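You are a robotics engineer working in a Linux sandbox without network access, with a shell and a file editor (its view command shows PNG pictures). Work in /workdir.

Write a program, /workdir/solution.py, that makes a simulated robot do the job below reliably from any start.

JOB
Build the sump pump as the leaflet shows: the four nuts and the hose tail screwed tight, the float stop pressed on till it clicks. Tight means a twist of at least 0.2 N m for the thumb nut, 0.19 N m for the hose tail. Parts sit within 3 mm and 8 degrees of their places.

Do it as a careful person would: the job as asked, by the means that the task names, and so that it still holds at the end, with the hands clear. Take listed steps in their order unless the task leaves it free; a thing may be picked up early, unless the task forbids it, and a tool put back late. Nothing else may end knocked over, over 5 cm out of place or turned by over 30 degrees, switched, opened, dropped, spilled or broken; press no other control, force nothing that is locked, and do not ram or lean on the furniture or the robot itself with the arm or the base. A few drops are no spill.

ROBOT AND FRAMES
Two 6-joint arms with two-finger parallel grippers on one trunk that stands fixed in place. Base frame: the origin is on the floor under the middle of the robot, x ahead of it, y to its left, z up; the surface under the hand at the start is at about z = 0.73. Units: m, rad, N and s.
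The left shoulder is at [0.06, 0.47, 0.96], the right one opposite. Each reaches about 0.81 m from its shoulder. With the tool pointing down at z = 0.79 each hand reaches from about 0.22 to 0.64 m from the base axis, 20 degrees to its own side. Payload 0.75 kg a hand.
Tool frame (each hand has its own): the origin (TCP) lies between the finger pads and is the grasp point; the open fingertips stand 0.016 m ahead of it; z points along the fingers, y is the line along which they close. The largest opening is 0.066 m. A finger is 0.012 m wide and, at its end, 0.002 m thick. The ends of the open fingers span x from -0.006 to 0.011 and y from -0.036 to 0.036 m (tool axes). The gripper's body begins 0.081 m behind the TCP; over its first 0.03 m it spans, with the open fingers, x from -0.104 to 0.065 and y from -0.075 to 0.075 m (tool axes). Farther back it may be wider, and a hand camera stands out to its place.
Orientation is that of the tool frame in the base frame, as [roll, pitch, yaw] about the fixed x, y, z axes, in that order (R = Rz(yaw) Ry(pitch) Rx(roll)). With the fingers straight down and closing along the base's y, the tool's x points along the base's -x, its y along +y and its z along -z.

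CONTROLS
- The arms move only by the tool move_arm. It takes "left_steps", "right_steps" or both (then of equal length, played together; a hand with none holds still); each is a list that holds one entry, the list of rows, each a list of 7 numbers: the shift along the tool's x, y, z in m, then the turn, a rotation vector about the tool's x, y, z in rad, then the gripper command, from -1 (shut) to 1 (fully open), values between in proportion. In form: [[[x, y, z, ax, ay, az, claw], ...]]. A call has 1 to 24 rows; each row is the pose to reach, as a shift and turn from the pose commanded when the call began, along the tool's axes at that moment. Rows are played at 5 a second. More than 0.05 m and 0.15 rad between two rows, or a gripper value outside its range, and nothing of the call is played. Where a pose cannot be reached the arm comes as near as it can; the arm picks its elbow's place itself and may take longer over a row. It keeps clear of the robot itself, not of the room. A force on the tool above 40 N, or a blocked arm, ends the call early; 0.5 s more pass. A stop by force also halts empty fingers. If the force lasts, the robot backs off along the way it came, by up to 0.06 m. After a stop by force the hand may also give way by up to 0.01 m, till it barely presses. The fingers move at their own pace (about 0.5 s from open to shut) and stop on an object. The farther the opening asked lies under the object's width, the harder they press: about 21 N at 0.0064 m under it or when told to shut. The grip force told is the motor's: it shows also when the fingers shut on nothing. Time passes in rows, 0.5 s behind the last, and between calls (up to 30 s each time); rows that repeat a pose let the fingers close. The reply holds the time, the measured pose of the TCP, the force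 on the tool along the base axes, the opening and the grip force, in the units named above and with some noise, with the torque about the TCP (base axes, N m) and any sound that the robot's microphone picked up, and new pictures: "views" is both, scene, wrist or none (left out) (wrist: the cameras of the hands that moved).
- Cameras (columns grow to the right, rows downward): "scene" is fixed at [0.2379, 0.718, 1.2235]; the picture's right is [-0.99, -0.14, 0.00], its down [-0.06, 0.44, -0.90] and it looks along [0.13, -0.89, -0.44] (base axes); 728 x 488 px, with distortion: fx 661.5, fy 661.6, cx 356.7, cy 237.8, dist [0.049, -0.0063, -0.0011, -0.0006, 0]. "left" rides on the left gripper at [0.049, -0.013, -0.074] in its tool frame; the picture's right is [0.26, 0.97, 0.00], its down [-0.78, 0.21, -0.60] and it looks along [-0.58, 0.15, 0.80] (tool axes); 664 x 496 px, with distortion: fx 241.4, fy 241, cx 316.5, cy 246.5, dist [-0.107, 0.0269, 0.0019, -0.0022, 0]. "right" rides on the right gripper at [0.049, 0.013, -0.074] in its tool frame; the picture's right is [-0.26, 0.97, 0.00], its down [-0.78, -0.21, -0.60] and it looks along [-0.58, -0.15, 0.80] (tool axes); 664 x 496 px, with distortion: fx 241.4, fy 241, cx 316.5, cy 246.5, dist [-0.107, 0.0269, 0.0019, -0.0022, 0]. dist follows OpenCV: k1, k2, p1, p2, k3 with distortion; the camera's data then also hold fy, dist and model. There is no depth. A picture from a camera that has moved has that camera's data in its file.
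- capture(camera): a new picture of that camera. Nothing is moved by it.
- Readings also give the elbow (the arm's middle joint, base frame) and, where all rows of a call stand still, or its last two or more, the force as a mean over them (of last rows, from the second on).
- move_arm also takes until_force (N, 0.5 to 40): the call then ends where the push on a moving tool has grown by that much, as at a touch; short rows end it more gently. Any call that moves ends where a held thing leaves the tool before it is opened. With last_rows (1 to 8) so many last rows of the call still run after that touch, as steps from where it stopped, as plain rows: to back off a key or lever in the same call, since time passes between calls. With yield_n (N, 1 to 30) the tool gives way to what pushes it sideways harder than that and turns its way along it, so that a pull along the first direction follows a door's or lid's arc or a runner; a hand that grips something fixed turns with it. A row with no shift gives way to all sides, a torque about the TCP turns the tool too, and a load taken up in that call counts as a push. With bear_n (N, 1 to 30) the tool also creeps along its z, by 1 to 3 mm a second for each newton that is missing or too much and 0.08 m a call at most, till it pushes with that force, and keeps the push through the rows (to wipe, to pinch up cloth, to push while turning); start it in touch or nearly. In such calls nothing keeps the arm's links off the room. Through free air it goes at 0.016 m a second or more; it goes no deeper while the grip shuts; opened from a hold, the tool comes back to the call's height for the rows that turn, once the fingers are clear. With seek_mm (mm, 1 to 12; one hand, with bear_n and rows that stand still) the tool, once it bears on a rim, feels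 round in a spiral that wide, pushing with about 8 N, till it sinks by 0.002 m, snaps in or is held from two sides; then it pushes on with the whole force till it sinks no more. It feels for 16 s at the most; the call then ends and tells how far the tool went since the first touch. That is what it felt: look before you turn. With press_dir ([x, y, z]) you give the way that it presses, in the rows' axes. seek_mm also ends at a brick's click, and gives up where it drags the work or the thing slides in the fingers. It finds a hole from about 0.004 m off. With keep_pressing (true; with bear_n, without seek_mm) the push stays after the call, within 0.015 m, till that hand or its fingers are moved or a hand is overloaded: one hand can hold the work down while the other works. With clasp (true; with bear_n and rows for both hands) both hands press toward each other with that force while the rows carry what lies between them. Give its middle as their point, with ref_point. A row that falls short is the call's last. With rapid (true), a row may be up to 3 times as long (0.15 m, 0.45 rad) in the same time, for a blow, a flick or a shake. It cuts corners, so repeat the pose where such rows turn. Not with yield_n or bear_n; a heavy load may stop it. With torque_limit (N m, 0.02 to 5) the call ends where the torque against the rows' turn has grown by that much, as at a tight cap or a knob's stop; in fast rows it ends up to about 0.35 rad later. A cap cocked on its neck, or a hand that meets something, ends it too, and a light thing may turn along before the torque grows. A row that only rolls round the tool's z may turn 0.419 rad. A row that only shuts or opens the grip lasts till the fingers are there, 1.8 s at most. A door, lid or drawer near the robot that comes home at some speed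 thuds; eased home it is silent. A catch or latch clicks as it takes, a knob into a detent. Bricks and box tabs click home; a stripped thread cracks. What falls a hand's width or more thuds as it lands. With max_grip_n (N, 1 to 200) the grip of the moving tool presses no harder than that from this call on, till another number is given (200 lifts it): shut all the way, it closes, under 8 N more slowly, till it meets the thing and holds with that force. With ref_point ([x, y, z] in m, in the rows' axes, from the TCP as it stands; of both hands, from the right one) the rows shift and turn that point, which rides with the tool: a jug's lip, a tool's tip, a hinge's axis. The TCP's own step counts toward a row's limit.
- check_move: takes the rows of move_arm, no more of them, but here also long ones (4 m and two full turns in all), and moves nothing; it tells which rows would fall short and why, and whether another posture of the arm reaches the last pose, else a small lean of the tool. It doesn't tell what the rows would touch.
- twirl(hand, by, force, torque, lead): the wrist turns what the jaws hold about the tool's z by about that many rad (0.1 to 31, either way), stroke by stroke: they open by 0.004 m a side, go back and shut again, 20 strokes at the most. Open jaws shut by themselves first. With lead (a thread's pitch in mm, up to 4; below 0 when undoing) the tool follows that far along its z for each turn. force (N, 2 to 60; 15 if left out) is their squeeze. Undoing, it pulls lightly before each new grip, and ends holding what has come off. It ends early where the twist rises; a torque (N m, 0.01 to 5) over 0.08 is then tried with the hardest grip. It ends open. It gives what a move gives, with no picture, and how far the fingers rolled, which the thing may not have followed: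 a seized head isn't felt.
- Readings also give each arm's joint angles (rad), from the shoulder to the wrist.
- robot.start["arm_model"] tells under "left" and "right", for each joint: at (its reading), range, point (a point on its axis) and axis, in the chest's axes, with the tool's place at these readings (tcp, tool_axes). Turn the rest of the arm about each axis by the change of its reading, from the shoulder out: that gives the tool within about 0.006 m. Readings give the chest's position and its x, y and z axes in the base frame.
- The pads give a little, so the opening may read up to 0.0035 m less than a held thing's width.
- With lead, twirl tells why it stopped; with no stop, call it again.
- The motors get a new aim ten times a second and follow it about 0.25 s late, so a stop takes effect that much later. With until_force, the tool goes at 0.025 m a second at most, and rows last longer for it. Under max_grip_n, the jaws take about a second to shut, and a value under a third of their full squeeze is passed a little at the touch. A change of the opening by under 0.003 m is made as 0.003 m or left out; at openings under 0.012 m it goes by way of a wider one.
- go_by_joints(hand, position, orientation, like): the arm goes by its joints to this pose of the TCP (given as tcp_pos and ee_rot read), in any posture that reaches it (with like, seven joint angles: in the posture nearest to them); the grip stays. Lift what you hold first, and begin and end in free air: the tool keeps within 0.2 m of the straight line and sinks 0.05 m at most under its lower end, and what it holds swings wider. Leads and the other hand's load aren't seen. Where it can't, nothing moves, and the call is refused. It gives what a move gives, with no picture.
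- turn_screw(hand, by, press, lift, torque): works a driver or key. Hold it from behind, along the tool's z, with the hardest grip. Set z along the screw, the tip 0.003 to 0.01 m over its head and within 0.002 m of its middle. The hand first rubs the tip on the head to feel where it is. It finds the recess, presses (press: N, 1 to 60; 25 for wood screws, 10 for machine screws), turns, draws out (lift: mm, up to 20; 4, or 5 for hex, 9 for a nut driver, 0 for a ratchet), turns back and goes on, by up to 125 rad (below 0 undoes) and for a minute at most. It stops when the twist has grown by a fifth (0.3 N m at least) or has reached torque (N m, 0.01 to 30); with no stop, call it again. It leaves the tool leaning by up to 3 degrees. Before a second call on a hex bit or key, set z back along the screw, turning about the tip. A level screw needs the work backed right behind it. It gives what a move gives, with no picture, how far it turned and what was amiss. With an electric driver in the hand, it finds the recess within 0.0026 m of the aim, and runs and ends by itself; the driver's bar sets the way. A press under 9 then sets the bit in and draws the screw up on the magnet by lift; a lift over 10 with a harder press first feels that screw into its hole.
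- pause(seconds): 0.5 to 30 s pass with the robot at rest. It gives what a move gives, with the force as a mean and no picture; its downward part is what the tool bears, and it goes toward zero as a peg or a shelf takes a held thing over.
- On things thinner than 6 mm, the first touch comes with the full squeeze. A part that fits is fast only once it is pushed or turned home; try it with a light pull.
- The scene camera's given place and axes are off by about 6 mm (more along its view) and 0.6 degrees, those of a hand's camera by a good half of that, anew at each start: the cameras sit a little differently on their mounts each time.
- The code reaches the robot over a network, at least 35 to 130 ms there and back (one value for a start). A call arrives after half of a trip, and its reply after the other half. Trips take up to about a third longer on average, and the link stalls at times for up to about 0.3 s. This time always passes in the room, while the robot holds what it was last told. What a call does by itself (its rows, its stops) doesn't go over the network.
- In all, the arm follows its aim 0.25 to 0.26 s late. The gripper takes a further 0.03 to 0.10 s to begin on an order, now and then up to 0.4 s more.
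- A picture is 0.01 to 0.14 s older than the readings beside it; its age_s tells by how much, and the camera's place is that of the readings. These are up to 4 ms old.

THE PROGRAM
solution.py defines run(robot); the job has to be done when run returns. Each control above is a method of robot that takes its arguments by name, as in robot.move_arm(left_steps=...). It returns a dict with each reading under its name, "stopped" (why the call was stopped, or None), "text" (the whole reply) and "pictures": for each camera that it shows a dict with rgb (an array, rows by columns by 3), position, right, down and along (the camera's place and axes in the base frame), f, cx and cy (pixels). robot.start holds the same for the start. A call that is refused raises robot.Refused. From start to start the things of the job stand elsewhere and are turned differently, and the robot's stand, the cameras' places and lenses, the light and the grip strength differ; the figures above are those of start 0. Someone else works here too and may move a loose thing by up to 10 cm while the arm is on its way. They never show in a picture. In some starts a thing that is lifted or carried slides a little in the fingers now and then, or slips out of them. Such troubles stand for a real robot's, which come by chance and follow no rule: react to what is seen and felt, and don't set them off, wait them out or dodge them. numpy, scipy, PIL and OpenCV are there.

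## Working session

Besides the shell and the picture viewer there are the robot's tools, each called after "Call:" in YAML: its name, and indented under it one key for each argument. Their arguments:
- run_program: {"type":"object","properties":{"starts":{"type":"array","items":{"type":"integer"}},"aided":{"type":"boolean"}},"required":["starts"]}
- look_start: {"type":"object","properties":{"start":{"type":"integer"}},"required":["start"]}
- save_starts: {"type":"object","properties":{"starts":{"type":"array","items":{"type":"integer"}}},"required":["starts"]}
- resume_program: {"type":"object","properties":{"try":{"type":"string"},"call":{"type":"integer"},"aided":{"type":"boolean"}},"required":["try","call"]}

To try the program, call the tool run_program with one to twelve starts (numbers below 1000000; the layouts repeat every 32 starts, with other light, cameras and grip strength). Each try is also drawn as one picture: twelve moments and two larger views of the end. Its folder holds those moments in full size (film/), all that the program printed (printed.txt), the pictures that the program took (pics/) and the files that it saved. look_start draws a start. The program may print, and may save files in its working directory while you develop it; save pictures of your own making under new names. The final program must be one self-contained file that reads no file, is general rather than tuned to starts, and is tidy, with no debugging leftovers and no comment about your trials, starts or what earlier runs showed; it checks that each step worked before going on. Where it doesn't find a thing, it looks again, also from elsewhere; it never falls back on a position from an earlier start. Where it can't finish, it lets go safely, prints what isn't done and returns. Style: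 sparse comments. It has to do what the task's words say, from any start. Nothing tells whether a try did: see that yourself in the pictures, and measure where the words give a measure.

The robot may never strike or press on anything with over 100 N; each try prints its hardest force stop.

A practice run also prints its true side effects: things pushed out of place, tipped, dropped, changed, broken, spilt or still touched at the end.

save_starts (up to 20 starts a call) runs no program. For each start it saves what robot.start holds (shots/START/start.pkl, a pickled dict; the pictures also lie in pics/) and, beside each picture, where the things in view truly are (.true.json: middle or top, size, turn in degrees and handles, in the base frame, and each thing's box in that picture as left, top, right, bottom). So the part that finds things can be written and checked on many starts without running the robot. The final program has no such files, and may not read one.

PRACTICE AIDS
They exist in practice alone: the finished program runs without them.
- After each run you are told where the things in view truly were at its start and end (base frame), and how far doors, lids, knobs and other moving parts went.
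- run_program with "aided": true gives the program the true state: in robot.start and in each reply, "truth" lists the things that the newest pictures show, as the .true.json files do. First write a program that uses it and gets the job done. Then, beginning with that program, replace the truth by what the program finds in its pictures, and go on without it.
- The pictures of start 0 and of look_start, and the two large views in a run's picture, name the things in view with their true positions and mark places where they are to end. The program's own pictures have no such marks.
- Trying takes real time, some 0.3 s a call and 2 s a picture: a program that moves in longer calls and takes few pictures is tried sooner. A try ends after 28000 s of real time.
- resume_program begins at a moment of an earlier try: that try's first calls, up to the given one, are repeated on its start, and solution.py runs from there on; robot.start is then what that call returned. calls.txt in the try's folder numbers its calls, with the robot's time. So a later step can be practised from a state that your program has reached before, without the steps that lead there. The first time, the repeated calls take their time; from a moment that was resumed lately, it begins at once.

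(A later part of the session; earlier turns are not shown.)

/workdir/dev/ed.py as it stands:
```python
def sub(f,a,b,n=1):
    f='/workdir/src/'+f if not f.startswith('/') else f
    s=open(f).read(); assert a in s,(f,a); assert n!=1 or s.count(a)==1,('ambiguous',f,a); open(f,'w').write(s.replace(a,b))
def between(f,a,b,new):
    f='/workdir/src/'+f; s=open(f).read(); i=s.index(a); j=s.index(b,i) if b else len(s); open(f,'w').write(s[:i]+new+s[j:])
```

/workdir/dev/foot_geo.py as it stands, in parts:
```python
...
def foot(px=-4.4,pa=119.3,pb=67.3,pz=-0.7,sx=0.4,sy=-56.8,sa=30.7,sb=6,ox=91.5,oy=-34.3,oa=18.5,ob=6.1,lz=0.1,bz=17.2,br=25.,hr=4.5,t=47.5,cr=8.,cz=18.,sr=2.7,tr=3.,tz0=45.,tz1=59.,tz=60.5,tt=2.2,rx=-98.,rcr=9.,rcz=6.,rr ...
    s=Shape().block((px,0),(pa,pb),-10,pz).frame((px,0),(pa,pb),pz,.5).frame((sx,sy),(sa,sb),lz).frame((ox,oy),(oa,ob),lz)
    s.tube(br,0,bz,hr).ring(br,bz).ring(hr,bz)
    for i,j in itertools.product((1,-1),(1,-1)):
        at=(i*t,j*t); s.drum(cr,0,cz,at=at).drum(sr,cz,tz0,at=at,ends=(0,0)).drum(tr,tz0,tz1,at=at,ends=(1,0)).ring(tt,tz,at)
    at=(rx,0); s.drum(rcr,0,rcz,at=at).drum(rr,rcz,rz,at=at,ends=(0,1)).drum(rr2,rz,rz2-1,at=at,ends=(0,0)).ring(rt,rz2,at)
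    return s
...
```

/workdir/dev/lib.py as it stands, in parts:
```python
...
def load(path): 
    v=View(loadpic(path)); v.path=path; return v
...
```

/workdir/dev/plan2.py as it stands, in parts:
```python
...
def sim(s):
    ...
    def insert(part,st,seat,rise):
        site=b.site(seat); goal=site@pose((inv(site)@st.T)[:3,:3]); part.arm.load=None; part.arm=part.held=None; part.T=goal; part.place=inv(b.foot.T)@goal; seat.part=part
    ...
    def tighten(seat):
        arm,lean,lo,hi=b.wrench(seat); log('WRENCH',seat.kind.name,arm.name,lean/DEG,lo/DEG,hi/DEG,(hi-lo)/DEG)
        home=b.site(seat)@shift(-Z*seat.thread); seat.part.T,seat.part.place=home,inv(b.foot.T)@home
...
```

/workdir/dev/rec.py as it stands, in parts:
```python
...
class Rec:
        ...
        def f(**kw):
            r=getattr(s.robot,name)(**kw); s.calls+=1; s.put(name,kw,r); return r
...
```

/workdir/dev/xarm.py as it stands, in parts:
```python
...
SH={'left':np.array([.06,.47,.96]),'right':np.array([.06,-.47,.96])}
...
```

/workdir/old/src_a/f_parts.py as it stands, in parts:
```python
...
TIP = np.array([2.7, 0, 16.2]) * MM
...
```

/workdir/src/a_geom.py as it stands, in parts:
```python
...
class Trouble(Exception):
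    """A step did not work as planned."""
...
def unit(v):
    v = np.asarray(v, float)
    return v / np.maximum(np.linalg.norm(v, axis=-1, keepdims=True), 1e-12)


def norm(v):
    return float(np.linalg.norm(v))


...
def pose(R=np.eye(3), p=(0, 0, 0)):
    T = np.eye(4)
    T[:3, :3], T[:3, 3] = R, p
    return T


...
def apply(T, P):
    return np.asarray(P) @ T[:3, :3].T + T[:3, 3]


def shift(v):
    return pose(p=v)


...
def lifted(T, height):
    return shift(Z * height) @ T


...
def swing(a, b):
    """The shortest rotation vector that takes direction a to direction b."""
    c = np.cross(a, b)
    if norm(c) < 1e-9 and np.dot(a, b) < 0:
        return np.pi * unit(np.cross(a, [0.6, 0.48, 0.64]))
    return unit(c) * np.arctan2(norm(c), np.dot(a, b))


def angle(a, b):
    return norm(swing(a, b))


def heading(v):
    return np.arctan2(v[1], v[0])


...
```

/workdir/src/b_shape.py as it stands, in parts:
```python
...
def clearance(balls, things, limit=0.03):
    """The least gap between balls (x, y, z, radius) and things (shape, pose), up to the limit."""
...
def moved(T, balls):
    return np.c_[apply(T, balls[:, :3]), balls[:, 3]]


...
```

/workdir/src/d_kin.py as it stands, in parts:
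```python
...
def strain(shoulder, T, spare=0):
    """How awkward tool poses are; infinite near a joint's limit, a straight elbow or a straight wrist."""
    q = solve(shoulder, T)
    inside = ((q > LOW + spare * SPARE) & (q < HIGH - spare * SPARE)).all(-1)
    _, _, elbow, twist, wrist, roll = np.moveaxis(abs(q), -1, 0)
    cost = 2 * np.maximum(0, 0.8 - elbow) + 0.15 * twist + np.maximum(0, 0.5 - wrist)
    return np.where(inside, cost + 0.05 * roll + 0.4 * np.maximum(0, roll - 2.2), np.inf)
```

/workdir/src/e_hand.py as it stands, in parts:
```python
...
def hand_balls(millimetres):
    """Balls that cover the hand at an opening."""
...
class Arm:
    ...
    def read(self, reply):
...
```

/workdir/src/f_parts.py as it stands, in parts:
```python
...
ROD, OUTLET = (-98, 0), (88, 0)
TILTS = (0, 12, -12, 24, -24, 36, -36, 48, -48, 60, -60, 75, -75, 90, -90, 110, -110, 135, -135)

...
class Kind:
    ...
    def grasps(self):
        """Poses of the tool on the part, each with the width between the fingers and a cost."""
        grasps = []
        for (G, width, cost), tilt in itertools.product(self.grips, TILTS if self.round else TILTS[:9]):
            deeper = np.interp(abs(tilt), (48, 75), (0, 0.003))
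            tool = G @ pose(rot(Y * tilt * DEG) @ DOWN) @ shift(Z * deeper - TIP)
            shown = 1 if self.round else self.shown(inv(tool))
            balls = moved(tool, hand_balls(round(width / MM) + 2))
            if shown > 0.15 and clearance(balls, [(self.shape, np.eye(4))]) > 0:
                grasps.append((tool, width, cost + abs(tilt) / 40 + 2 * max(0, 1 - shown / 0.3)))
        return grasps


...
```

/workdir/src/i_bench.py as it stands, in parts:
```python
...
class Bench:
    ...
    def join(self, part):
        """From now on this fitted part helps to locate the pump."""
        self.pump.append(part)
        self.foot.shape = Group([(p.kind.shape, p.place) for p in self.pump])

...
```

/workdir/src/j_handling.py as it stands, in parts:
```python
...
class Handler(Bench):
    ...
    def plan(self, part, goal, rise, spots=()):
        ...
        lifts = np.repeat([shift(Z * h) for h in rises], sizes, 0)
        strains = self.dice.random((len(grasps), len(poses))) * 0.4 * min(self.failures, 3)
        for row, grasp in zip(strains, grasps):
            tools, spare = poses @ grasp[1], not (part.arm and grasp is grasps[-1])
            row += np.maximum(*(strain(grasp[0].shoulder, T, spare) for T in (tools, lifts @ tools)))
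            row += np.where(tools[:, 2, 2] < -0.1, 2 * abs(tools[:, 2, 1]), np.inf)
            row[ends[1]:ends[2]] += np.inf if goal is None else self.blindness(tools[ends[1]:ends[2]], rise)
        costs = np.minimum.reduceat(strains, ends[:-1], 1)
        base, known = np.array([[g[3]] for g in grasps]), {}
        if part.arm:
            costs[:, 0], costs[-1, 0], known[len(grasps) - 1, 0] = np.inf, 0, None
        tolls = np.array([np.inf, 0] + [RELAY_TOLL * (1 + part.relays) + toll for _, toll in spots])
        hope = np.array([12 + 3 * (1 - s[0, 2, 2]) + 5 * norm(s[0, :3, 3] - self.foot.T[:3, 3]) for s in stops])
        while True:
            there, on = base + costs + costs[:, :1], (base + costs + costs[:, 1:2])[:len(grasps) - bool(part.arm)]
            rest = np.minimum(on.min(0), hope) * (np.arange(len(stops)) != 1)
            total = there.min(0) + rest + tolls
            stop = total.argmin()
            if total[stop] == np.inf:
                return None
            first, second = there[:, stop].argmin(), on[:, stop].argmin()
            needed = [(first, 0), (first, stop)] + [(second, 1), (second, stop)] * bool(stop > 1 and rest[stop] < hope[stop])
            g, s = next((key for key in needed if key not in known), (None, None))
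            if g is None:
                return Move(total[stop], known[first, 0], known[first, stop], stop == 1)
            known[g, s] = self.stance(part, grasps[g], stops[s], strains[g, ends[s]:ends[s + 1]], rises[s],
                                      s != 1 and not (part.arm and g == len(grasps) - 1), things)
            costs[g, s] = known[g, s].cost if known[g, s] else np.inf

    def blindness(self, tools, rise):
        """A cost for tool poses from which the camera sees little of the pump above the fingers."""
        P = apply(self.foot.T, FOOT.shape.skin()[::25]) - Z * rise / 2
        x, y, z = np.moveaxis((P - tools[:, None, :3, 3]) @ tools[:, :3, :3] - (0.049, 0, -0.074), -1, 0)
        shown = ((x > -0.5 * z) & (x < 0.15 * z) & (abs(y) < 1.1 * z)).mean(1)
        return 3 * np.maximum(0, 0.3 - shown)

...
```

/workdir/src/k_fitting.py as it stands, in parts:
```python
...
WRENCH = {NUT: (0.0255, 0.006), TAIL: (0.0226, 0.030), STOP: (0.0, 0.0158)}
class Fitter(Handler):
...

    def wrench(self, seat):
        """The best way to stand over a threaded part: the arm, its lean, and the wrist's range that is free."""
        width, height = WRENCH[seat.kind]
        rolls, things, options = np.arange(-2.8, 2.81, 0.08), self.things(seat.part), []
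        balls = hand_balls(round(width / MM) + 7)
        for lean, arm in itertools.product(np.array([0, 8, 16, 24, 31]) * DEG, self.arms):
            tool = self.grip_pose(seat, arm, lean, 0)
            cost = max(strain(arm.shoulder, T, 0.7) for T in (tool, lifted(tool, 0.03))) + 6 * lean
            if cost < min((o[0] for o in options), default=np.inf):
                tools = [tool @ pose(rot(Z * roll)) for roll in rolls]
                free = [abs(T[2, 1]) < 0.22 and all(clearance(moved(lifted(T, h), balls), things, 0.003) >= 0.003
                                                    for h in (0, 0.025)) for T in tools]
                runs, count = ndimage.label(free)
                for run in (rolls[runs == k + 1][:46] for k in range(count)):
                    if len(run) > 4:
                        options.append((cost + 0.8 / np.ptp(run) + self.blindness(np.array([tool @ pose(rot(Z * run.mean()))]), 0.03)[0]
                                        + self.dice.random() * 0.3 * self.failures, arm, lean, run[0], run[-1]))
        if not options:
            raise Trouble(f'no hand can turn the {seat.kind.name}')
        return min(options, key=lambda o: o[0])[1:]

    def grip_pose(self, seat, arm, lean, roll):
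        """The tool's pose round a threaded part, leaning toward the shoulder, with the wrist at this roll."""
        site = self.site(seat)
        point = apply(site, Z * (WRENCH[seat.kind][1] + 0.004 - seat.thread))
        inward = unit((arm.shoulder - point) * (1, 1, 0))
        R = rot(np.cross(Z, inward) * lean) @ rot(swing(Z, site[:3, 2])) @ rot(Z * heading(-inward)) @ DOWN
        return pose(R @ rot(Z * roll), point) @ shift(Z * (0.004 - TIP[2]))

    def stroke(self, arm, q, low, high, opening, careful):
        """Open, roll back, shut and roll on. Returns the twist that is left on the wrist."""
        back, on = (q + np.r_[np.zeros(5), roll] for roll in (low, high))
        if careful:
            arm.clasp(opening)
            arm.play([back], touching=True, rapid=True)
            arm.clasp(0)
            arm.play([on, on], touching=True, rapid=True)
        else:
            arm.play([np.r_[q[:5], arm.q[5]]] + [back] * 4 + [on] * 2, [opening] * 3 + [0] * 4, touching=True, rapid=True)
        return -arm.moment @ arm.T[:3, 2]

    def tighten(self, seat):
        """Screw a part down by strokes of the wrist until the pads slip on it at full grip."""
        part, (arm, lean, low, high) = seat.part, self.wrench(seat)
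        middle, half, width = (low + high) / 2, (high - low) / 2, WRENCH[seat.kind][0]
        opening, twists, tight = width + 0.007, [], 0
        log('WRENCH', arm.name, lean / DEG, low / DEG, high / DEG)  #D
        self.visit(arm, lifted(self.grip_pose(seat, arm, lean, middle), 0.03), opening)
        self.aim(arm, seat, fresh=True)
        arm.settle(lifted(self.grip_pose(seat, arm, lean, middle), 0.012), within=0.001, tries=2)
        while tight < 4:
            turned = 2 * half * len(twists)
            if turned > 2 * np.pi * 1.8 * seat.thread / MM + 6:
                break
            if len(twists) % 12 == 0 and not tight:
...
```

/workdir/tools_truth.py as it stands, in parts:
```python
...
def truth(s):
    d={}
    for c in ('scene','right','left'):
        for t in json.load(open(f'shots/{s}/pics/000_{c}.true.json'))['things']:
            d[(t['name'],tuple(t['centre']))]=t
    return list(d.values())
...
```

```bash
cd /workdir; export OMP_NUM_THREADS=1 OPENBLAS_NUM_THREADS=1; (python3 dev/plan2.py 4 5 8 11 13 14 > /tmp/p1.txt 2>&1 &  python3 dev/plan2.py 15 18 23 24 27 > /tmp/p2.txt 2>&1; wait); cat /tmp/p1.txt /tmp/p2.txt | grep -v "take - " | awk '/==|time|takes|Error|TROUBLE|None|relay|line/ || /WRENCH/ && $5>10 || /direct/ && $4>2.5' | cut -c1-170
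```

```text
== start 4 foot [447.45  16.75 753.74] -90
PLAN impeller 0.3 direct take left 0.0 at [319.2,65.5,742.4] grasp 12 lean 12 w 25 put left 0.0 at [447.4,16.8,779.9] grasp 12 lean 12 w 25
PLAN stud washer 5.7 relay take left 0.0 at [448.9,188.3,749.7] grasp 0 lean 0 w 18 put left 1.0 at [340.9,-13.5,742.] grasp 0 lean 0 w 18
PLAN stud washer 2.6 direct take right 1.3 at [340.9,-13.5,742.] grasp 12 lean 12 w 18 put right 0.5 at [494.4,-30.2,806.9] grasp 12 lean 12 w 18
   time 72.3
   time 1.6
   time 2.4
TROUBLE no hand can turn the thumb nut
   time 1.7
PLAN thumb nut 2.1 relay take right 0.0 at [345.7,-264.1,740.5] grasp 0 lean 0 w 26 put right 0.0 at [340.7,-73.5,742.] grasp 0 lean 0 w 26
   time 3.6
PLAN check valve 8.7 relay take left 1.3 at [300.6,152.1,738.6] grasp 90 lean 10 w 10 put left 0.1 at [360.3,364.4,751.7] grasp 90 lean 0 w 10
PLAN check valve 2.6 direct take left 0.1 at [360.3,364.4,751.7] grasp 48 lean 42 w 10 put left 1.3 at [447.3,-71.2,791.1] grasp 48 lean 48 w 10
   time 8.4
PLAN switch float 3.3 relay take right 0.1 at [255.1,-334.8,747.6] grasp 48 lean 43 w 42 put right 0.2 at [341.5,166.5,742.] grasp 48 lean 48 w 42
takes 23
total time 97.24860286712646
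== start 5 foot [ 453.45 -183.68  754.16] -91
PLAN impeller 0.6 direct take right 0.3 at [618.2,-186.,742.2] grasp 12 lean 12 w 25 put right 0.0 at [453.5,-183.7,780.4] grasp 12 lean 12 w 25
   time 2.5
   time 2.7
   time 2.4
PLAN check valve 2.1 relay take left 0.0 at [403.2,177.7,741.9] grasp 0 lean 0 w 10 put left 0.0 at [349.6,-1.5,742.] grasp 0 lean 0 w 10
   time 2.1
PLAN hose tail 2.1 relay take left 0.2 at [315.3,157.1,735.2] grasp 0 lean 23 w 41 put left 0.0 at [349.6,-1.5,742.] grasp 0 lean 0 w 41
takes 21
total time 15.880306720733643
== start 8 foot [353.14  -7.94 754.26] -174
PLAN thrust bush None
PLAN thumb nut 15.6 relay take left 0.3 at [564.8,-14.,741.4] grasp 36 lean 36 w 26 put left 0.3 at [354.2,109.3,742.] grasp 36 lean 36 w 26
PLAN thrust bush None
TROUBLE no way was found to move the thrust bush
PLAN impeller 0.0 direct take right 0.0 at [280.9,-196.1,742.4] grasp 0 lean 0 w 25 put right 0.0 at [353.1,-8.,780.5] grasp 0 lean 0 w 25
   time 3.7
   time 2.0
   time 7.1
PLAN check valve 8.9 relay take left 1.1 at [258.1,125.2,739.4] grasp 110 lean 8 w 10 put left 0.2 at [532.1,367.8,751.7] grasp 110 lean 20 w 10
   time 14.7
WRENCH float stop right 16.00 -50.42 50.42 100.84
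takes 20
total time 33.053133726119995
== start 11 foot [357.68 -22.57 754.08] 70
PLAN impeller 0.6 direct take right 0.0 at [602.7,-106.2,741.7] grasp 24 lean 24 w 25 put right 0.0 at [357.7,-22.6,780.3] grasp 24 lean 24 w 25
   time 3.1
PLAN stud washer 15.9 relay take left 0.0 at [446.5,134.4,750.] grasp 0 lean 0 w 18 put left 1.0 at [489.5,109.9,742.] grasp 0 lean 0 w 18
PLAN stud washer 18.4 relay take left 1.0 at [489.5,109.9,742.] grasp 0 lean 0 w 18 put left 1.0 at [489.5,109.9,742.] grasp 0 lean 0 w 18
PLAN stud washer 19.9 relay take left 1.0 at [489.5,109.9,742.] grasp 0 lean 0 w 18 put left 1.0 at [489.5,109.9,742.] grasp 0 lean 0 w 18
PLAN stud washer 21.4 relay take left 1.0 at [489.5,109.9,742.] grasp 0 lean 0 w 18 put left 1.0 at [489.5,109.9,742.] grasp 0 lean 0 w 18
PLAN stud washer 22.9 relay take left 1.0 at [489.5,109.9,742.] grasp 0 lean 0 w 18 put left 1.0 at [489.5,109.9,742.] grasp 0 lean 0 w 18
TROUBLE the stud washer could not be brought to its place
   time 178.9
   time 2.7
   time 1.6
PLAN thumb nut 6.4 relay take right 0.2 at [307.6,-383.6,742.7] grasp 90 lean 1 w 26 put right 0.1 at [577.7,-407.4,754.8] grasp 90 lean 0 w 26
   time 10.4
takes 24
total time 201.9266073703766
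== start 13 foot [ 512.54 -153.96  754.17] 83
PLAN thrust bush 4.6 relay take left 1.3 at [574.8,35.4,740.7] grasp 24 lean 24 w 17 put left 0.7 at [400.2,-89.2,742.] grasp 24 lean 24 w 17
   time 4.0
PLAN impeller 0.0 direct take right 0.0 at [382.7,-253.9,742.] grasp 0 lean 0 w 25 put right 0.0 at [512.5,-153.9,780.4] grasp 0 lean 0 w 25
   time 2.8
   time 1.5
   time 1.6
PLAN stud washer 7.0 relay take left 0.0 at [506.9,44.8,749.1] grasp 12 lean 12 w 18 put left 1.2 at [399.4,0.8,742.] grasp 12 lean 12 w 18
PLAN stud washer 3.3 direct take right 1.2 at [399.4,0.8,742.] grasp 12 lean 12 w 18 put right 1.2 at [565.,-113.1,807.2] grasp 12 lean 12 w 18
   time 33.0
TROUBLE no hand can turn the thumb nut
WRENCH hose tail right 16.00 -50.42 50.42 100.84
takes 21
total time 45.7920286655426
== start 14 foot [ 474.88 -105.49  753.83] -87
PLAN impeller 0.0 direct take right 0.0 at [481.4,-284.6,741.4] grasp 0 lean 0 w 25 put right 0.0 at [474.9,-105.5,780.] grasp 0 lean 0 w 25
   time 1.7
   time 2.3
PLAN stud washer 2.6 direct take left 0.2 at [409.5,116.1,749.9] grasp 48 lean 48 w 18 put left 0.7 at [519.7,-56.3,806.7] grasp 48 lean 48 w 18
   time 5.3
PLAN stud washer 2.6 direct take right 0.2 at [464.4,118.7,749.6] grasp 48 lean 48 w 18 put right 0.7 at [430.3,-154.7,806.9] grasp 48 lean 48 w 18
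   time 3.2
TROUBLE no hand can turn the thumb nut
PLAN thumb nut 3.1 direct take right 1.8 at [352.9,-371.8,742.3] grasp 48 lean 45 w 26 put right 0.2 at [430.3,-154.7,809.1] grasp 48 lean 48 w 26
PLAN check valve 2.1 relay take left 0.0 at [483.1,245.7,741.9] grasp 0 lean 0 w 10 put left 0.0 at [361.7,11.8,742.] grasp 0 lean 0 w 10
   time 1.7
PLAN hose tail 1.9 relay take left 0.0 at [403.7,197.8,740.9] grasp 0 lean 0 w 41 put left 0.0 at [361.7,11.8,742.] grasp 0 lean 0 w 41
WRENCH float stop right 16.00 -50.42 50.42 100.84
takes 21
total time 20.86093783378601
== start 15 foot [454.11 -83.41 753.96] -90
PLAN thrust bush 3.5 direct take left 1.2 at [624.8,112.,741.1] grasp 36 lean 36 w 17 put left 1.3 at [454.1,-83.4,771.2] grasp 36 lean 36 w 17
PLAN impeller 0.5 direct take right 0.5 at [312.8,-302.,737.3] grasp 0 lean 23 w 25 put right 0.0 at [454.1,-83.4,780.2] grasp 0 lean 0 w 25
PLAN pump motor 2.3 relay take right 0.0 at [651.9,-389.,741.6] grasp 24 lean 15 w 58 put right 0.2 at [556.,-382.3,742.] grasp 24 lean 24 w 58
   time 2.6
   time 2.4
   time 3.7
   time 2.4
TROUBLE no hand can turn the thumb nut
takes 20
total time 18.993712425231934
== start 18 foot [399.24 -77.9  753.99] -90
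PLAN impeller 0.3 direct take right 0.0 at [539.1,-138.5,741.6] grasp 12 lean 12 w 25 put right 0.0 at [399.3,-77.9,780.2] grasp 12 lean 12 w 25
   time 2.9
   time 2.1
   time 2.8
   time 1.6
   time 1.6
PLAN check valve 6.7 relay take left 2.6 at [245.6,215.5,737.3] grasp 60 lean 38 w 10 put left 0.4 at [295.3,10.5,742.] grasp 60 lean 60 w 10
   time 5.0
takes 19
total time 21.51827621459961
== start 23 foot [461.13 -99.86 754.14] 10
PLAN pump casing 3.4 relay take left 0.1 at [655.5,283.2,742.8] grasp 0 lean 1 w 36 put left 0.0 at [601.9,237.7,742.] grasp 0 lean 0 w 36
PLAN impeller 2.1 direct take right 0.3 at [654.8,-56.8,741.8] grasp 48 lean 48 w 25 put right 0.2 at [461.2,-100.,780.3] grasp 48 lean 48 w 25
   time 3.2
PLAN stud washer 2.6 direct take right 0.2 at [443.1,142.1,750.1] grasp 48 lean 48 w 18 put right 0.7 at [422.8,-154.2,807.1] grasp 48 lean 48 w 18
   time 5.6
   time 2.1
PLAN stud washer 4.8 relay take left 0.0 at [498.5,194.6,750.] grasp 0 lean 0 w 18 put left 1.1 at [391.1,-1.5,742.] grasp 0 lean 0 w 18
   time 32.3
WRENCH thumb nut left 31.00 -22.92 22.92 45.84
PLAN check valve 2.9 direct take left 0.2 at [534.4,134.1,741.9] grasp 48 lean 48 w 10 put left 1.5 at [548.,-85.3,791.1] grasp 48 lean 48 w 10
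PLAN hose tail 2.2 relay take left 0.0 at [378.9,215.1,741.9] grasp 0 lean 0 w 41 put left 0.0 at [421.2,28.4,742.] grasp 0 lean 0 w 41
WRENCH hose tail right 16.00 -50.42 50.42 100.84
takes 22
total time 49.30284595489502
== start 24 foot [485.43  29.17 753.94] -91
PLAN thrust bush None
PLAN thumb nut 14.3 relay take right 0.0 at [370.8,-89.1,741.8] grasp 0 lean 0 w 26 put right 0.0 at [376.5,-1.9,742.] grasp 0 lean 0 w 26
PLAN thrust bush None
TROUBLE no way was found to move the thrust bush
   time 2.1
PLAN impeller 1.4 direct take right 0.4 at [623.5,-32.4,742.5] grasp 36 lean 36 w 25 put right 0.0 at [485.6,29.1,780.1] grasp 36 lean 36 w 25
PLAN pump motor 3.4 relay take right 0.3 at [649.8,-289.4,740.9] grasp 12 lean 11 w 58 put right 0.1 at [552.3,-274.7,742.] grasp 12 lean 12 w 58
PLAN stud washer 15.8 relay take left 0.0 at [489.,201.3,749.8] grasp 0 lean 0 w 18 put left 1.0 at [378.4,118.1,742.] grasp 0 lean 0 w 18
PLAN stud washer 18.3 relay take left 1.0 at [378.4,118.1,742.] grasp 0 lean 0 w 18 put left 1.0 at [378.4,118.1,742.] grasp 0 lean 0 w 18
PLAN stud washer 19.8 relay take left 1.0 at [378.4,118.1,742.] grasp 0 lean 0 w 18 put left 1.0 at [378.4,118.1,742.] grasp 0 lean 0 w 18
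PLAN stud washer 21.3 relay take left 1.0 at [378.4,118.1,742.] grasp 0 lean 0 w 18 put left 1.0 at [378.4,118.1,742.] grasp 0 lean 0 w 18
PLAN stud washer 22.8 relay take left 1.0 at [378.4,118.1,742.] grasp 0 lean 0 w 18 put left 1.0 at [378.4,118.1,742.] grasp 0 lean 0 w 18
TROUBLE the stud washer could not be brought to its place
   time 166.0
   time 1.8
   time 4.0
TROUBLE no hand can turn the thumb nut
   time 2.1
PLAN thumb nut 2.4 relay take right 0.0 at [492.2,-130.,740.6] grasp 0 lean 0 w 26 put right 0.0 at [375.1,-91.9,742.] grasp 0 lean 0 w 26
   time 1.5
PLAN switch float 2.0 relay take right 0.0 at [482.5,-182.,741.2] grasp 0 lean 0 w 42 put right 0.1 at [376.5,-1.9,742.] grasp 0 lean 0 w 42
takes 26
total time 183.5823471546173
== start 27 foot [378.21  32.97 753.65] -175
PLAN impeller 0.3 direct take right 0.0 at [425.7,-90.2,741.8] grasp 12 lean 12 w 25 put right 0.0 at [377.9,32.9,779.8] grasp 12 lean 12 w 25
   time 2.3
   time 2.0
   time 5.2
PLAN thumb nut 6.2 relay take right 0.3 at [307.6,-207.8,742.3] grasp 75 lean 14 w 26 put right 0.1 at [407.4,-180.7,754.8] grasp 75 lean 15 w 26
   time 5.6
PLAN thumb nut 2.6 direct take right 1.2 at [641.6,-321.3,733.4] grasp 48 lean 15 w 26 put right 0.2 at [326.7,75.7,808.3] grasp 48 lean 49 w 26
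PLAN switch float 2.6 direct take right 0.2 at [515.4,-179.4,742.] grasp 36 lean 36 w 42 put right 1.2 at [475.8,41.4,762.4] grasp 36 lean 36 w 42
takes 20
total time 23.852803468704224
```

```bash
cd /workdir; cat tools_truth.py | head -30; python3 -c "
import json;d=json.load(open('shots/4/pics/000_scene.true.json'));print(json.dumps(d)[:900])"; ls shots/4 shots/4/pics
```

```text
import json,glob,sys
def truth(s):
    d={}
    for c in ('scene','right','left'):
        for t in json.load(open(f'shots/{s}/pics/000_{c}.true.json'))['things']:
            d[(t['name'],tuple(t['centre']))]=t
    return list(d.values())
if __name__=='__main__':
  for s in sys.argv[1:]:
    print('--',s)
    for t in truth(s): print('  ',t['name'],t['centre'],t['size'],t['yaw'],t['tilt'],{k:v for k,v in t.items() if k not in('name','centre','size','yaw','tilt','box')})
{"time_s": 0.0, "things": [{"name": "pump foot", "centre": [0.453, 0.025, 0.794], "size": [0.24, 0.136, 0.105], "yaw": -90.0, "tilt": 0, "foot_top_z": [0.742, 0.847], "box": [276, 182, 400, 274]}, {"name": "inlet screen", "centre": [0.598, 0.15, 0.75], "size": [0.058, 0.058, 0.017], "yaw": -90.0, "tilt": 0, "foot_top_z": [0.742, 0.759], "box": [322, 135, 351, 165]}, {"name": "ceramic shaft", "centre": [0.598, 0.08, 0.779], "size": [0.008, 0.008, 0.074], "yaw": -90.0, "tilt": 0, "foot_top_z": [0.742, 0.816], "box": [363, 154, 368, 170]}, {"name": "thrust bush", "centre": [0.526, 0.171, 0.746], "size": [0.017, 0.017, 0.009], "yaw": 131.0, "tilt": 0, "foot_top_z": [0.742, 0.751], "box": [303, 168, 311, 178]}, {"name": "pump casing", "centre": [0.565, 0.292, 0.764], "size": [0.162, 0.112, 0.044], "yaw": 108.0, "tilt": 0, "foot_top_z": [0.742, 0.786], "box": [228, 93, 315, 161]}, {"name": "im
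shots/4:
pics
start.pkl

shots/4/pics:
000_left.json
000_left.png
000_left.true.json
000_right.json
000_right.png
000_right.true.json
000_scene.json
000_scene.png
000_scene.true.json
```

```bash
cd /workdir; cat > dev/far.py <<'E'
exec(open('/workdir/dev/xarm.py').read())
sys.path.insert(0,'/workdir'); from tools_truth import truth
def footT(s):
    t=[t for t in truth(s) if t['name']=='pump foot'][0]; R=rot(Z*t['yaw']*DEG); return pose(R,[*(np.array(t['centre'])+R@[.005,0,0])[:2],PLATE])
if __name__=='__main__':
  for s in range(32):
    F=footT(s); out=[]
    things=[(FOOT.shape,F),(CASING.shape,F@shift(Z*.0172)),(MOTOR.shape,F@shift(Z*.042))]
    balls=hand_balls(32); rolls=np.arange(-2.8,2.81,0.08)
    for at in STUDS:
        p=apply(F,(*np.multiply(at,MM),0.05+0.006+0.004)); best=None
        for n,sh in SH.items():
            inward=unit((sh-p)*(1,1,0)); away=unit((p-F[:3,3])*(1,1,0)); opts=[]
            for lean,outw in itertools.product((0,6,12,18,24,30,36),(0,5,10,15)):
                v=unit(Z+np.tan(lean*DEG)*inward+np.tan(outw*DEG)*away); tot=angle(v,Z)/DEG
                R=rot(swing(Z,v))@rot(Z*heading(-inward))@DOWN; tool=pose(R,p)@shift(Z*(0.004-TIP[2]))
                c=max(strain(sh,T,.7) for T in (tool,lifted(tool,.02)))
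                if c<np.inf: opts.append((tot,c,lean,outw,tool))
            for tot,c,lean,outw,tool in sorted(opts,key=lambda o:o[0])[:9]:
                free=[abs((T:=tool@pose(rot(Z*r)))[2,1])<.22 and all(clearance(moved(lifted(T,h),balls),things,.003)>=.003 for h in (0,.02)) for r in rolls]
                runs,k=ndimage.label(free); span=max([np.ptp(rolls[runs==j+1]) for j in range(k)],default=0)
                if span>.3:
                    cost=c+6*tot*DEG+.8/min(span,3.6)
                    if best is None or cost<best[0]: best=(cost,n[0],tot,lean,outw,span/DEG,c,norm((p-sh)[:2]))
        out.append('   NONE   ' if best is None else '%s %2.0f(%2d,%2d) %3.0f c%.1f d%.3f'%best[1:])
    print(s,(F[:2,3]*1e3).round(),round(heading(F[:3,0])/DEG),' | '.join(out),flush=True)
E
export OMP_NUM_THREADS=1 OPENBLAS_NUM_THREADS=1; python3 dev/far.py
```

```text
0 [ 427. -162.] -89 r  0( 0, 0)  64 c0.0 d0.491 | r  0( 0, 0)  64 c0.0 d0.545 | r  0( 0, 0)  64 c0.0 d0.477 | r  0( 0, 0)  64 c0.0 d0.413
1 [402. -37.] -90 r  0( 0, 0)  64 c0.0 d0.548 | l  6( 6, 0)  69 c0.2 d0.602 | l  0( 0, 0)  64 c0.0 d0.546 | r  0( 0, 0)  64 c0.0 d0.486
2 [455. -82.] -90 r  0( 0, 0)  64 c0.0 d0.558 | l 26(24,10)  55 c0.3 d0.671 | r  0( 0, 0)  64 c0.0 d0.557 | r  0( 0, 0)  64 c0.0 d0.487
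3 [ 404. -199.] -1 r  0( 0, 0)  64 c0.0 d0.504 | r  0( 0, 0)  64 c0.0 d0.436 | r  0( 0, 0)  64 c0.0 d0.372 | r  0( 0, 0)  64 c0.0 d0.449
4 [453.  20.] -90 r 12(12, 0)  64 c0.2 d0.624 | l  8( 6, 5)  87 c0.1 d0.597 | l  0( 0, 0)  64 c0.0 d0.531 | r  0( 0, 0)  64 c0.0 d0.562
5 [ 453. -180.] -90 r  0( 0, 0)  64 c0.0 d0.503 | r  0( 0, 0)  64 c0.0 d0.554 | r  0( 0, 0)  64 c0.0 d0.483 | r  0( 0, 0)  64 c0.0 d0.423
6 [450. -52.] -91 r  0( 0, 0)  64 c0.0 d0.572 | l 20(18,10)  73 c0.2 d0.647 | r  0( 0, 0)  64 c0.2 d0.579 | r  0( 0, 0)  64 c0.0 d0.505
7 [ 403. -130.] -90 r  0( 0, 0)  64 c0.0 d0.488 | r  0( 0, 0)  64 c0.0 d0.549 | r  0( 0, 0)  64 c0.0 d0.487 | r  0( 0, 0)  64 c0.0 d0.416
8 [356.  -8.] -175 r  0( 0, 0)  64 c0.0 d0.482 | r  0( 0, 0)  64 c0.0 d0.544 | l  0( 0, 0)  64 c0.0 d0.545 | r  0( 0, 0)  64 c0.0 d0.561
9 [ 453. -130.] -90 r  0( 0, 0)  64 c0.0 d0.529 | r  0( 0, 0)  64 c0.4 d0.586 | r  0( 0, 0)  64 c0.0 d0.519 | r  0( 0, 0)  64 c0.0 d0.453
10 [454. -67.] -86 r  0( 0, 0)  64 c0.0 d0.572 | l 21(18,10)  73 c0.4 d0.655 | r  0( 0, 0)  64 c0.0 d0.564 | r  0( 0, 0)  64 c0.0 d0.498
11 [359. -21.] 70 l  0( 0, 0)  64 c0.0 d0.509 | l  0( 0, 0)  64 c0.0 d0.572 | r  0( 0, 0)  64 c0.0 d0.508 | l  0( 0, 0)  64 c0.4 d0.586
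12 [494.   1.] -91 r 20(18,10)  78 c0.1 d0.640 | l 20(18,10)  50 c0.2 d0.641 | l  0( 0, 0)  64 c0.0 d0.572 | r  0( 0, 0)  64 c0.0 d0.574
13 [ 507. -155.] 82 r  0( 0, 0)  64 c0.0 d0.548 | r  0( 0, 0)  64 c0.0 d0.480 | r  0( 0, 0)  64 c0.0 d0.553 | r  7(12, 5)  23 c0.4 d0.613
14 [ 481. -104.] -87 r  0( 0, 0)  64 c0.0 d0.570 | l 37(36, 5)  28 c0.0 d0.702 | r  0( 0, 0)  64 c0.0 d0.554 | r  0( 0, 0)  64 c0.0 d0.492
15 [453. -80.] -90 r  0( 0, 0)  64 c0.0 d0.558 | l 26(24,10)  55 c0.2 d0.668 | r  0( 0, 0)  64 c0.0 d0.557 | r  0( 0, 0)  64 c0.0 d0.487
16 [407.   2.] 64 l  0( 0, 0)  64 c0.0 d0.519 | l  0( 0, 0)  64 c0.0 d0.566 | r  0( 0, 0)  64 c0.0 d0.551 | l  6( 6, 0)  50 c0.3 d0.606
17 [ 413. -108.] 80 r  0( 0, 0)  64 c0.0 d0.522 | r  0( 0, 0)  64 c0.0 d0.440 | r  0( 0, 0)  64 c0.0 d0.497 | r  0( 0, 0)  64 c0.0 d0.571
18 [403. -80.] -90 r  0( 0, 0)  64 c0.0 d0.519 | r  0( 0, 0)  64 c0.4 d0.586 | r  0( 0, 0)  64 c0.0 d0.528 | r  0( 0, 0)  64 c0.0 d0.453
19 [ 391. -102.] 97 r  0( 0, 0)  64 c0.0 d0.495 | r  0( 0, 0)  64 c0.0 d0.429 | r  0( 0, 0)  64 c0.0 d0.504 | r  0( 0, 0)  64 c0.0 d0.562
20 [438.   7.] 154 r  0( 0, 0)  64 c0.0 d0.554 | r  0( 0, 0)  64 c0.1 d0.575 | l 11(12, 5)  64 c0.4 d0.623 | l  0( 0, 0)  64 c0.0 d0.535
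21 [449. -93.] -91 r  0( 0, 0)  64 c0.0 d0.546 | r  6( 6, 0)  28 c0.4 d0.608 | r  0( 0, 0)  64 c0.0 d0.546 | r  0( 0, 0)  64 c0.0 d0.475
22 [404. -74.] -90 r  0( 0, 0)  64 c0.0 d0.524 | r  1( 6, 5)  60 c0.4 d0.591 | r  0( 0, 0)  64 c0.0 d0.533 | r  0( 0, 0)  64 c0.0 d0.458
23 [ 465. -101.] 10 r  7(12, 5)  18 c0.4 d0.613 | r  0( 0, 0)  64 c0.0 d0.537 | r  0( 0, 0)  64 c0.0 d0.483 | r  0( 0, 0)  64 c0.0 d0.566
24 [491.  30.] -91 r 26(24,10)  55 c0.0 d0.657 | l 12(12, 5)  83 c0.1 d0.620 | l  0( 0, 0)  64 c0.0 d0.549 | r  6( 6, 0)  83 c0.0 d0.594
25 [ 453. -130.] -90 r  0( 0, 0)  64 c0.0 d0.529 | r  0( 0, 0)  64 c0.4 d0.586 | r  0( 0, 0)  64 c0.0 d0.519 | r  0( 0, 0)  64 c0.0 d0.453
26 [434.   8.] -93 r  6( 6, 0)  69 c0.1 d0.599 | l  8( 6, 5)  87 c0.0 d0.594 | l  0( 0, 0)  64 c0.0 d0.528 | r  0( 0, 0)  64 c0.0 d0.541
27 [381.  36.] -175 l  0( 0, 0)  64 c0.0 d0.559 | r  8( 6, 5)  92 c0.0 d0.594 | l  0( 0, 0)  64 c0.0 d0.529 | l  0( 0, 0)  64 c0.0 d0.476
28 [ 381. -141.] 123 r  0( 0, 0)  64 c0.0 d0.428 | r  0( 0, 0)  64 c0.0 d0.405 | r  0( 0, 0)  64 c0.0 d0.499 | r  0( 0, 0)  64 c0.0 d0.517
29 [403. -95.] -90 r  0( 0, 0)  64 c0.0 d0.510 | r  0( 0, 0)  60 c0.1 d0.575 | r  0( 0, 0)  64 c0.0 d0.515 | r  0( 0, 0)  64 c0.0 d0.442
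30 [ 399. -122.] -91 r  0( 0, 0)  64 c0.0 d0.488 | r  0( 0, 0)  64 c0.0 d0.552 | r  0( 0, 0)  64 c0.0 d0.492 | r  0( 0, 0)  64 c0.0 d0.419
31 [493. -92.] -89 r  0( 0, 0)  64 c0.3 d0.584 | l 36(36, 5)  28 c0.1 d0.703 | r  0( 0, 0)  64 c0.0 d0.573 | r  0( 0, 0)  64 c0.0 d0.509
```

```bash
cd /workdir; python3 - <<'E'
import sys; sys.path.insert(0,'dev')
from ed import *
between('k_fitting.py','    def wrench(self, seat):','    def stroke(','''    def wrench(self, seat):
        """The best way to stand over a threaded part: the arm, its lean, and the wrist's range that is free."""
        rolls, things, site = np.arange(-2.8, 2.81, 0.07), self.things(seat.part), self.site(seat)[:3, 3]
        balls, away = hand_balls(round(WRENCH[seat.kind][0] / MM) + 6), unit((site - self.foot.T[:3, 3]) * (1, 1, 0))
        stands, best = [], (np.inf, None)
        for arm, back, out in itertools.product(self.arms, (0, 3, 6, 9, 13, 18, 24, 30, 36), (0, 4, 8, 12)):
            inward = unit((arm.shoulder - site) * (1, 1, 0))
            lean = swing(Z, Z + np.tan(back * DEG) * inward + np.tan(out * DEG) * away)
            tool = self.grip_pose(seat, arm, lean, 0)
            cost = max(strain(arm.shoulder, T, 0.7) for T in (tool, lifted(tool, 0.025))) + 6 * norm(lean)
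            stands.append((cost + 0.3 * self.failures * self.dice.random(), arm, lean, tool))
        for cost, arm, lean, tool in sorted(stands, key=lambda s: s[0]):
            if cost + 0.3 >= best[0]:
                break
            tools = np.array([tool @ pose(rot(Z * roll)) for roll in rolls])
            runs, count = ndimage.label([abs(T[2, 1]) < 0.22 and all(
                clearance(moved(lifted(T, h), balls), things, 0.003) >= 0.003 for h in (0, 0.025)) for T in tools])
            for run in (np.flatnonzero(runs == k + 1)[:46] for k in range(count)):
                total = cost + 16 / len(run) + self.blindness(tools[run[[len(run) // 2]]], 0.03)[0]
                if len(run) > 4 and total < best[0]:
                    best = total, arm, lean, rolls[run[0]], rolls[run[-1]]
        if best[1] is None:
            raise Trouble(f'no hand can turn the {seat.kind.name}')
        return best[1:]

    def grip_pose(self, seat, arm, lean, roll):
        """The tool's pose round a threaded part, with the wrist at this roll."""
        site = self.site(seat)
        point = apply(site, Z * (WRENCH[seat.kind][1] + 0.004 - seat.thread))
        R = rot(lean) @ rot(swing(Z, site[:3, 2])) @ rot(Z * heading(point - arm.shoulder)) @ DOWN
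        return pose(R @ rot(Z * roll), point) @ shift(Z * (0.004 - TIP[2]))

''')
sub('k_fitting.py',"log('WRENCH', arm.name, lean / DEG,","log('WRENCH', arm.name, norm(lean) / DEG,")
sub('k_fitting.py',"return -arm.moment @ arm.T[:3, 2]","return -arm.moment @ arm.T[:3, 2]")
sub('f_parts.py',"TILTS = (0, 12, -12,","TILTS = (0, 5, -5, 12, -12,")
sub('f_parts.py',"TILTS[:9]","TILTS[:11]")
sub('j_handling.py','''            there, on = base + costs + costs[:, :1], (base + costs + costs[:, 1:2])[:len(grasps) - bool(part.arm)]
            rest = np.minimum(on.min(0), hope) * (np.arange(len(stops)) != 1)
''','''            guess = costs + 0.008 * len(known) * unknown
            there, on = base + guess + guess[:, :1], (base + guess + guess[:, 1:2])[:len(grasps) - bool(part.arm)]
            rest = np.minimum(on.min(0), hope) * (np.arange(len(stops)) != 1)
''')
sub('j_handling.py','''            if total[stop] == np.inf:
''','''            if total[stop] == np.inf or (goal is not None and costs[:, 1].min() == np.inf):
''')
sub('j_handling.py','''            costs[g, s] = known[g, s].cost if known[g, s] else np.inf
''','''            costs[g, s], unknown[g, s] = known[g, s].cost if known[g, s] else np.inf, False
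''')
sub('j_handling.py','''        base, known = np.array([[g[3]] for g in grasps]), {}
        if part.arm:
            costs[:, 0], costs[-1, 0], known[len(grasps) - 1, 0] = np.inf, 0, None
''','''        base, known, unknown = np.array([[g[3]] for g in grasps]), {}, np.ones(costs.shape, bool)
        if part.arm:
            costs[:, 0], costs[-1, 0], unknown[:, 0], known[len(grasps) - 1, 0] = np.inf, 0, False, None
''')
sub('/workdir/dev/plan2.py',"lean/DEG,lo","norm(lean)/DEG,lo")
E
export OMP_NUM_THREADS=1 OPENBLAS_NUM_THREADS=1; (python3 dev/plan2.py 4 11 13 14 > /tmp/p1.txt 2>&1 &  python3 dev/plan2.py 15 23 24 > /tmp/p2.txt 2>&1; wait); cat /tmp/p1.txt /tmp/p2.txt | grep -v "take - " | awk '/==|takes|Error|TROUBLE|None|relay|line / || /time/ && $2>4 || /WRENCH/ && $5>1 || /direct/ && $4>2.5' | cut -c1-170
```

```text
== start 4 foot [447.45  16.75 753.74] -90
PLAN impeller 0.3 direct take left 0.0 at [319.2,65.5,742.4] grasp 12 lean 12 w 25 put left 0.0 at [447.4,16.8,779.9] grasp 12 lean 12 w 25
PLAN stud washer 5.7 relay take left 0.0 at [448.9,188.3,749.7] grasp 0 lean 0 w 18 put left 1.0 at [340.9,-13.5,742.] grasp 0 lean 0 w 18
PLAN stud washer 2.6 direct take right 1.4 at [341.1,46.5,742.] grasp 12 lean 12 w 18 put right 0.5 at [494.4,-30.2,806.9] grasp 12 lean 12 w 18
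   time 23.5
WRENCH thumb nut right 9.84 52.14 136.36 84.22
PLAN thumb nut 2.2 relay take right 0.0 at [345.7,-264.1,740.5] grasp 0 lean 0 w 26 put right 0.1 at [340.9,-13.5,742.] grasp 0 lean 0 w 26
WRENCH thumb nut left 7.08 -132.35 -48.13 84.22
   time 4.7
PLAN check valve 8.7 relay take left 1.3 at [300.6,152.1,738.6] grasp 90 lean 10 w 10 put left 0.1 at [360.3,364.4,751.7] grasp 90 lean 0 w 10
PLAN check valve 2.6 direct take left 0.1 at [360.3,364.4,751.7] grasp 48 lean 42 w 10 put left 1.3 at [447.3,-71.2,791.1] grasp 48 lean 48 w 10
PLAN switch float 3.3 relay take right 0.1 at [255.1,-334.8,747.6] grasp 48 lean 43 w 42 put right 0.2 at [341.5,166.5,742.] grasp 48 lean 48 w 42
takes 23
total time 45.947025299072266
== start 11 foot [357.68 -22.57 754.08] 70
PLAN impeller 0.6 direct take right 0.0 at [602.7,-106.2,741.7] grasp 24 lean 24 w 25 put right 0.0 at [357.7,-22.6,780.3] grasp 24 lean 24 w 25
PLAN stud washer 15.9 relay take left 0.0 at [446.5,134.4,750.] grasp 0 lean 0 w 18 put left 1.0 at [489.5,109.9,742.] grasp 0 lean 0 w 18
PLAN stud washer 18.4 relay take left 1.0 at [489.5,109.9,742.] grasp 0 lean 0 w 18 put left 1.0 at [489.5,109.9,742.] grasp 0 lean 0 w 18
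PLAN stud washer 19.9 relay take left 1.0 at [489.5,109.9,742.] grasp 0 lean 0 w 18 put left 1.0 at [489.5,109.9,742.] grasp 0 lean 0 w 18
PLAN stud washer 21.4 relay take left 1.0 at [489.5,109.9,742.] grasp 0 lean 0 w 18 put left 1.0 at [489.5,109.9,742.] grasp 0 lean 0 w 18
PLAN stud washer 22.9 relay take left 1.0 at [489.5,109.9,742.] grasp 0 lean 0 w 18 put left 1.0 at [489.5,109.9,742.] grasp 0 lean 0 w 18
TROUBLE the stud washer could not be brought to its place
   time 142.3
PLAN thumb nut 21.4 relay take right 1.1 at [307.6,-383.6,742.7] grasp 75 lean 22 w 26 put right 0.1 at [458.8,-92.9,754.8] grasp 75 lean 15 w 26
   time 12.4
takes 24
total time 174.39195132255554
== start 13 foot [ 512.54 -153.96  754.17] 83
PLAN thrust bush 4.6 relay take left 1.3 at [574.8,35.4,740.7] grasp 24 lean 24 w 17 put left 0.7 at [400.2,-89.2,742.] grasp 24 lean 24 w 17
PLAN impeller 0.0 direct take right 0.0 at [382.7,-253.9,742.] grasp 0 lean 0 w 25 put right 0.0 at [512.5,-153.9,780.4] grasp 0 lean 0 w 25
PLAN stud washer 7.0 relay take left 0.0 at [506.9,44.8,749.1] grasp 12 lean 12 w 18 put left 1.2 at [399.4,0.8,742.] grasp 12 lean 12 w 18
PLAN stud washer 3.3 direct take right 1.2 at [399.4,0.8,742.] grasp 12 lean 12 w 18 put right 1.2 at [565.,-113.1,807.2] grasp 12 lean 12 w 18
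   time 8.6
TROUBLE no hand can turn the thumb nut
WRENCH hose tail right 9.00 -160.43 20.05 180.48
takes 21
total time 22.875133514404297
== start 14 foot [ 474.88 -105.49  753.83] -87
PLAN impeller 0.0 direct take right 0.0 at [481.4,-284.6,741.4] grasp 0 lean 0 w 25 put right 0.0 at [474.9,-105.5,780.] grasp 0 lean 0 w 25
PLAN stud washer 2.6 direct take left 0.2 at [409.5,116.1,749.9] grasp 48 lean 48 w 18 put left 0.7 at [519.7,-56.3,806.7] grasp 48 lean 48 w 18
PLAN stud washer 2.6 direct take right 0.2 at [464.4,118.7,749.6] grasp 48 lean 48 w 18 put right 0.7 at [430.3,-154.7,806.9] grasp 48 lean 48 w 18
WRENCH thumb nut left 30.51 -16.04 32.09 48.13
PLAN thumb nut 3.1 direct take right 1.8 at [352.9,-371.8,742.3] grasp 48 lean 45 w 26 put right 0.2 at [430.3,-154.7,809.1] grasp 48 lean 48 w 26
PLAN check valve 2.1 relay take left 0.0 at [483.1,245.7,741.9] grasp 0 lean 0 w 10 put left 0.0 at [361.7,11.8,742.] grasp 0 lean 0 w 10
PLAN hose tail 1.9 relay take left 0.0 at [403.7,197.8,740.9] grasp 0 lean 0 w 41 put left 0.0 at [361.7,11.8,742.] grasp 0 lean 0 w 41
WRENCH float stop right 13.00 -80.21 76.20 156.42
takes 21
total time 20.73593759536743
== start 15 foot [454.11 -83.41 753.96] -90
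PLAN thrust bush 3.5 direct take left 1.2 at [624.8,112.,741.1] grasp 36 lean 36 w 17 put left 1.3 at [454.1,-83.4,771.2] grasp 36 lean 36 w 17
PLAN impeller 0.5 direct take right 0.5 at [312.8,-302.,737.3] grasp 0 lean 23 w 25 put right 0.0 at [454.1,-83.4,780.2] grasp 0 lean 0 w 25
PLAN pump motor 2.3 relay take right 0.0 at [651.9,-389.,741.6] grasp 24 lean 15 w 58 put right 0.2 at [556.,-382.3,742.] grasp 24 lean 24 w 58
WRENCH thumb nut left 25.44 -12.03 44.12 56.15
WRENCH float stop left 9.00 -160.43 20.05 180.48
takes 20
total time 20.690361499786377
== start 23 foot [461.13 -99.86 754.14] 10
PLAN pump casing 3.4 relay take left 0.1 at [655.5,283.2,742.8] grasp 0 lean 1 w 36 put left 0.0 at [601.9,237.7,742.] grasp 0 lean 0 w 36
PLAN impeller 2.1 direct take right 0.3 at [654.8,-56.8,741.8] grasp 48 lean 48 w 25 put right 0.2 at [461.2,-100.,780.3] grasp 48 lean 48 w 25
PLAN stud washer 2.6 direct take right 0.2 at [443.1,142.1,750.1] grasp 48 lean 48 w 18 put right 0.7 at [422.8,-154.2,807.1] grasp 48 lean 48 w 18
PLAN stud washer 4.8 relay take left 0.0 at [498.5,194.6,750.] grasp 0 lean 0 w 18 put left 1.1 at [391.1,-1.5,742.] grasp 0 lean 0 w 18
   time 12.8
WRENCH thumb nut right 6.00 -24.06 -0.00 24.06
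PLAN check valve 2.9 direct take left 0.2 at [534.4,134.1,741.9] grasp 48 lean 48 w 10 put left 1.5 at [548.,-85.3,791.1] grasp 48 lean 48 w 10
PLAN hose tail 2.2 relay take left 0.0 at [378.9,215.1,741.9] grasp 0 lean 0 w 41 put left 0.0 at [421.2,28.4,742.] grasp 0 lean 0 w 41
WRENCH hose tail right 13.00 -80.21 76.20 156.42
takes 22
total time 30.816895484924316
== start 24 foot [485.43  29.17 753.94] -91
PLAN thrust bush None
PLAN thumb nut 14.3 relay take right 0.0 at [370.8,-89.1,741.8] grasp 0 lean 0 w 26 put right 0.0 at [376.5,-1.9,742.] grasp 0 lean 0 w 26
PLAN thrust bush None
TROUBLE no way was found to move the thrust bush
PLAN impeller 1.4 direct take right 0.4 at [623.5,-32.4,742.5] grasp 36 lean 36 w 25 put right 0.0 at [485.6,29.1,780.1] grasp 36 lean 36 w 25
PLAN pump motor 3.4 relay take right 0.3 at [649.8,-289.4,740.9] grasp 12 lean 11 w 58 put right 0.1 at [552.3,-274.7,742.] grasp 12 lean 12 w 58
PLAN stud washer 15.8 relay take left 0.0 at [489.,201.3,749.8] grasp 0 lean 0 w 18 put left 1.0 at [378.4,118.1,742.] grasp 0 lean 0 w 18
PLAN stud washer 18.3 relay take left 1.0 at [378.4,118.1,742.] grasp 0 lean 0 w 18 put left 1.0 at [378.4,118.1,742.] grasp 0 lean 0 w 18
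PLAN stud washer 19.8 relay take left 1.0 at [378.4,118.1,742.] grasp 0 lean 0 w 18 put left 1.0 at [378.4,118.1,742.] grasp 0 lean 0 w 18
PLAN stud washer 21.3 relay take left 1.0 at [378.4,118.1,742.] grasp 0 lean 0 w 18 put left 1.0 at [378.4,118.1,742.] grasp 0 lean 0 w 18
PLAN stud washer 22.8 relay take left 1.0 at [378.4,118.1,742.] grasp 0 lean 0 w 18 put left 1.0 at [378.4,118.1,742.] grasp 0 lean 0 w 18
TROUBLE the stud washer could not be brought to its place
   time 81.6
WRENCH thumb nut right 24.97 -48.13 12.03 60.16
PLAN thumb nut 2.4 relay take right 0.0 at [492.2,-130.,740.6] grasp 0 lean 0 w 26 put right 0.0 at [376.1,-31.9,742.] grasp 0 lean 0 w 26
WRENCH thumb nut left 9.42 -128.34 -48.13 80.21
WRENCH thumb nut right 9.92 -160.43 20.05 180.48
WRENCH hose tail right 3.00 -160.43 20.05 180.48
PLAN switch float 2.0 relay take right 0.0 at [482.5,-182.,741.2] grasp 0 lean 0 w 42 put right 0.1 at [376.5,-1.9,742.] grasp 0 lean 0 w 42
takes 26
total time 101.64210605621338
```

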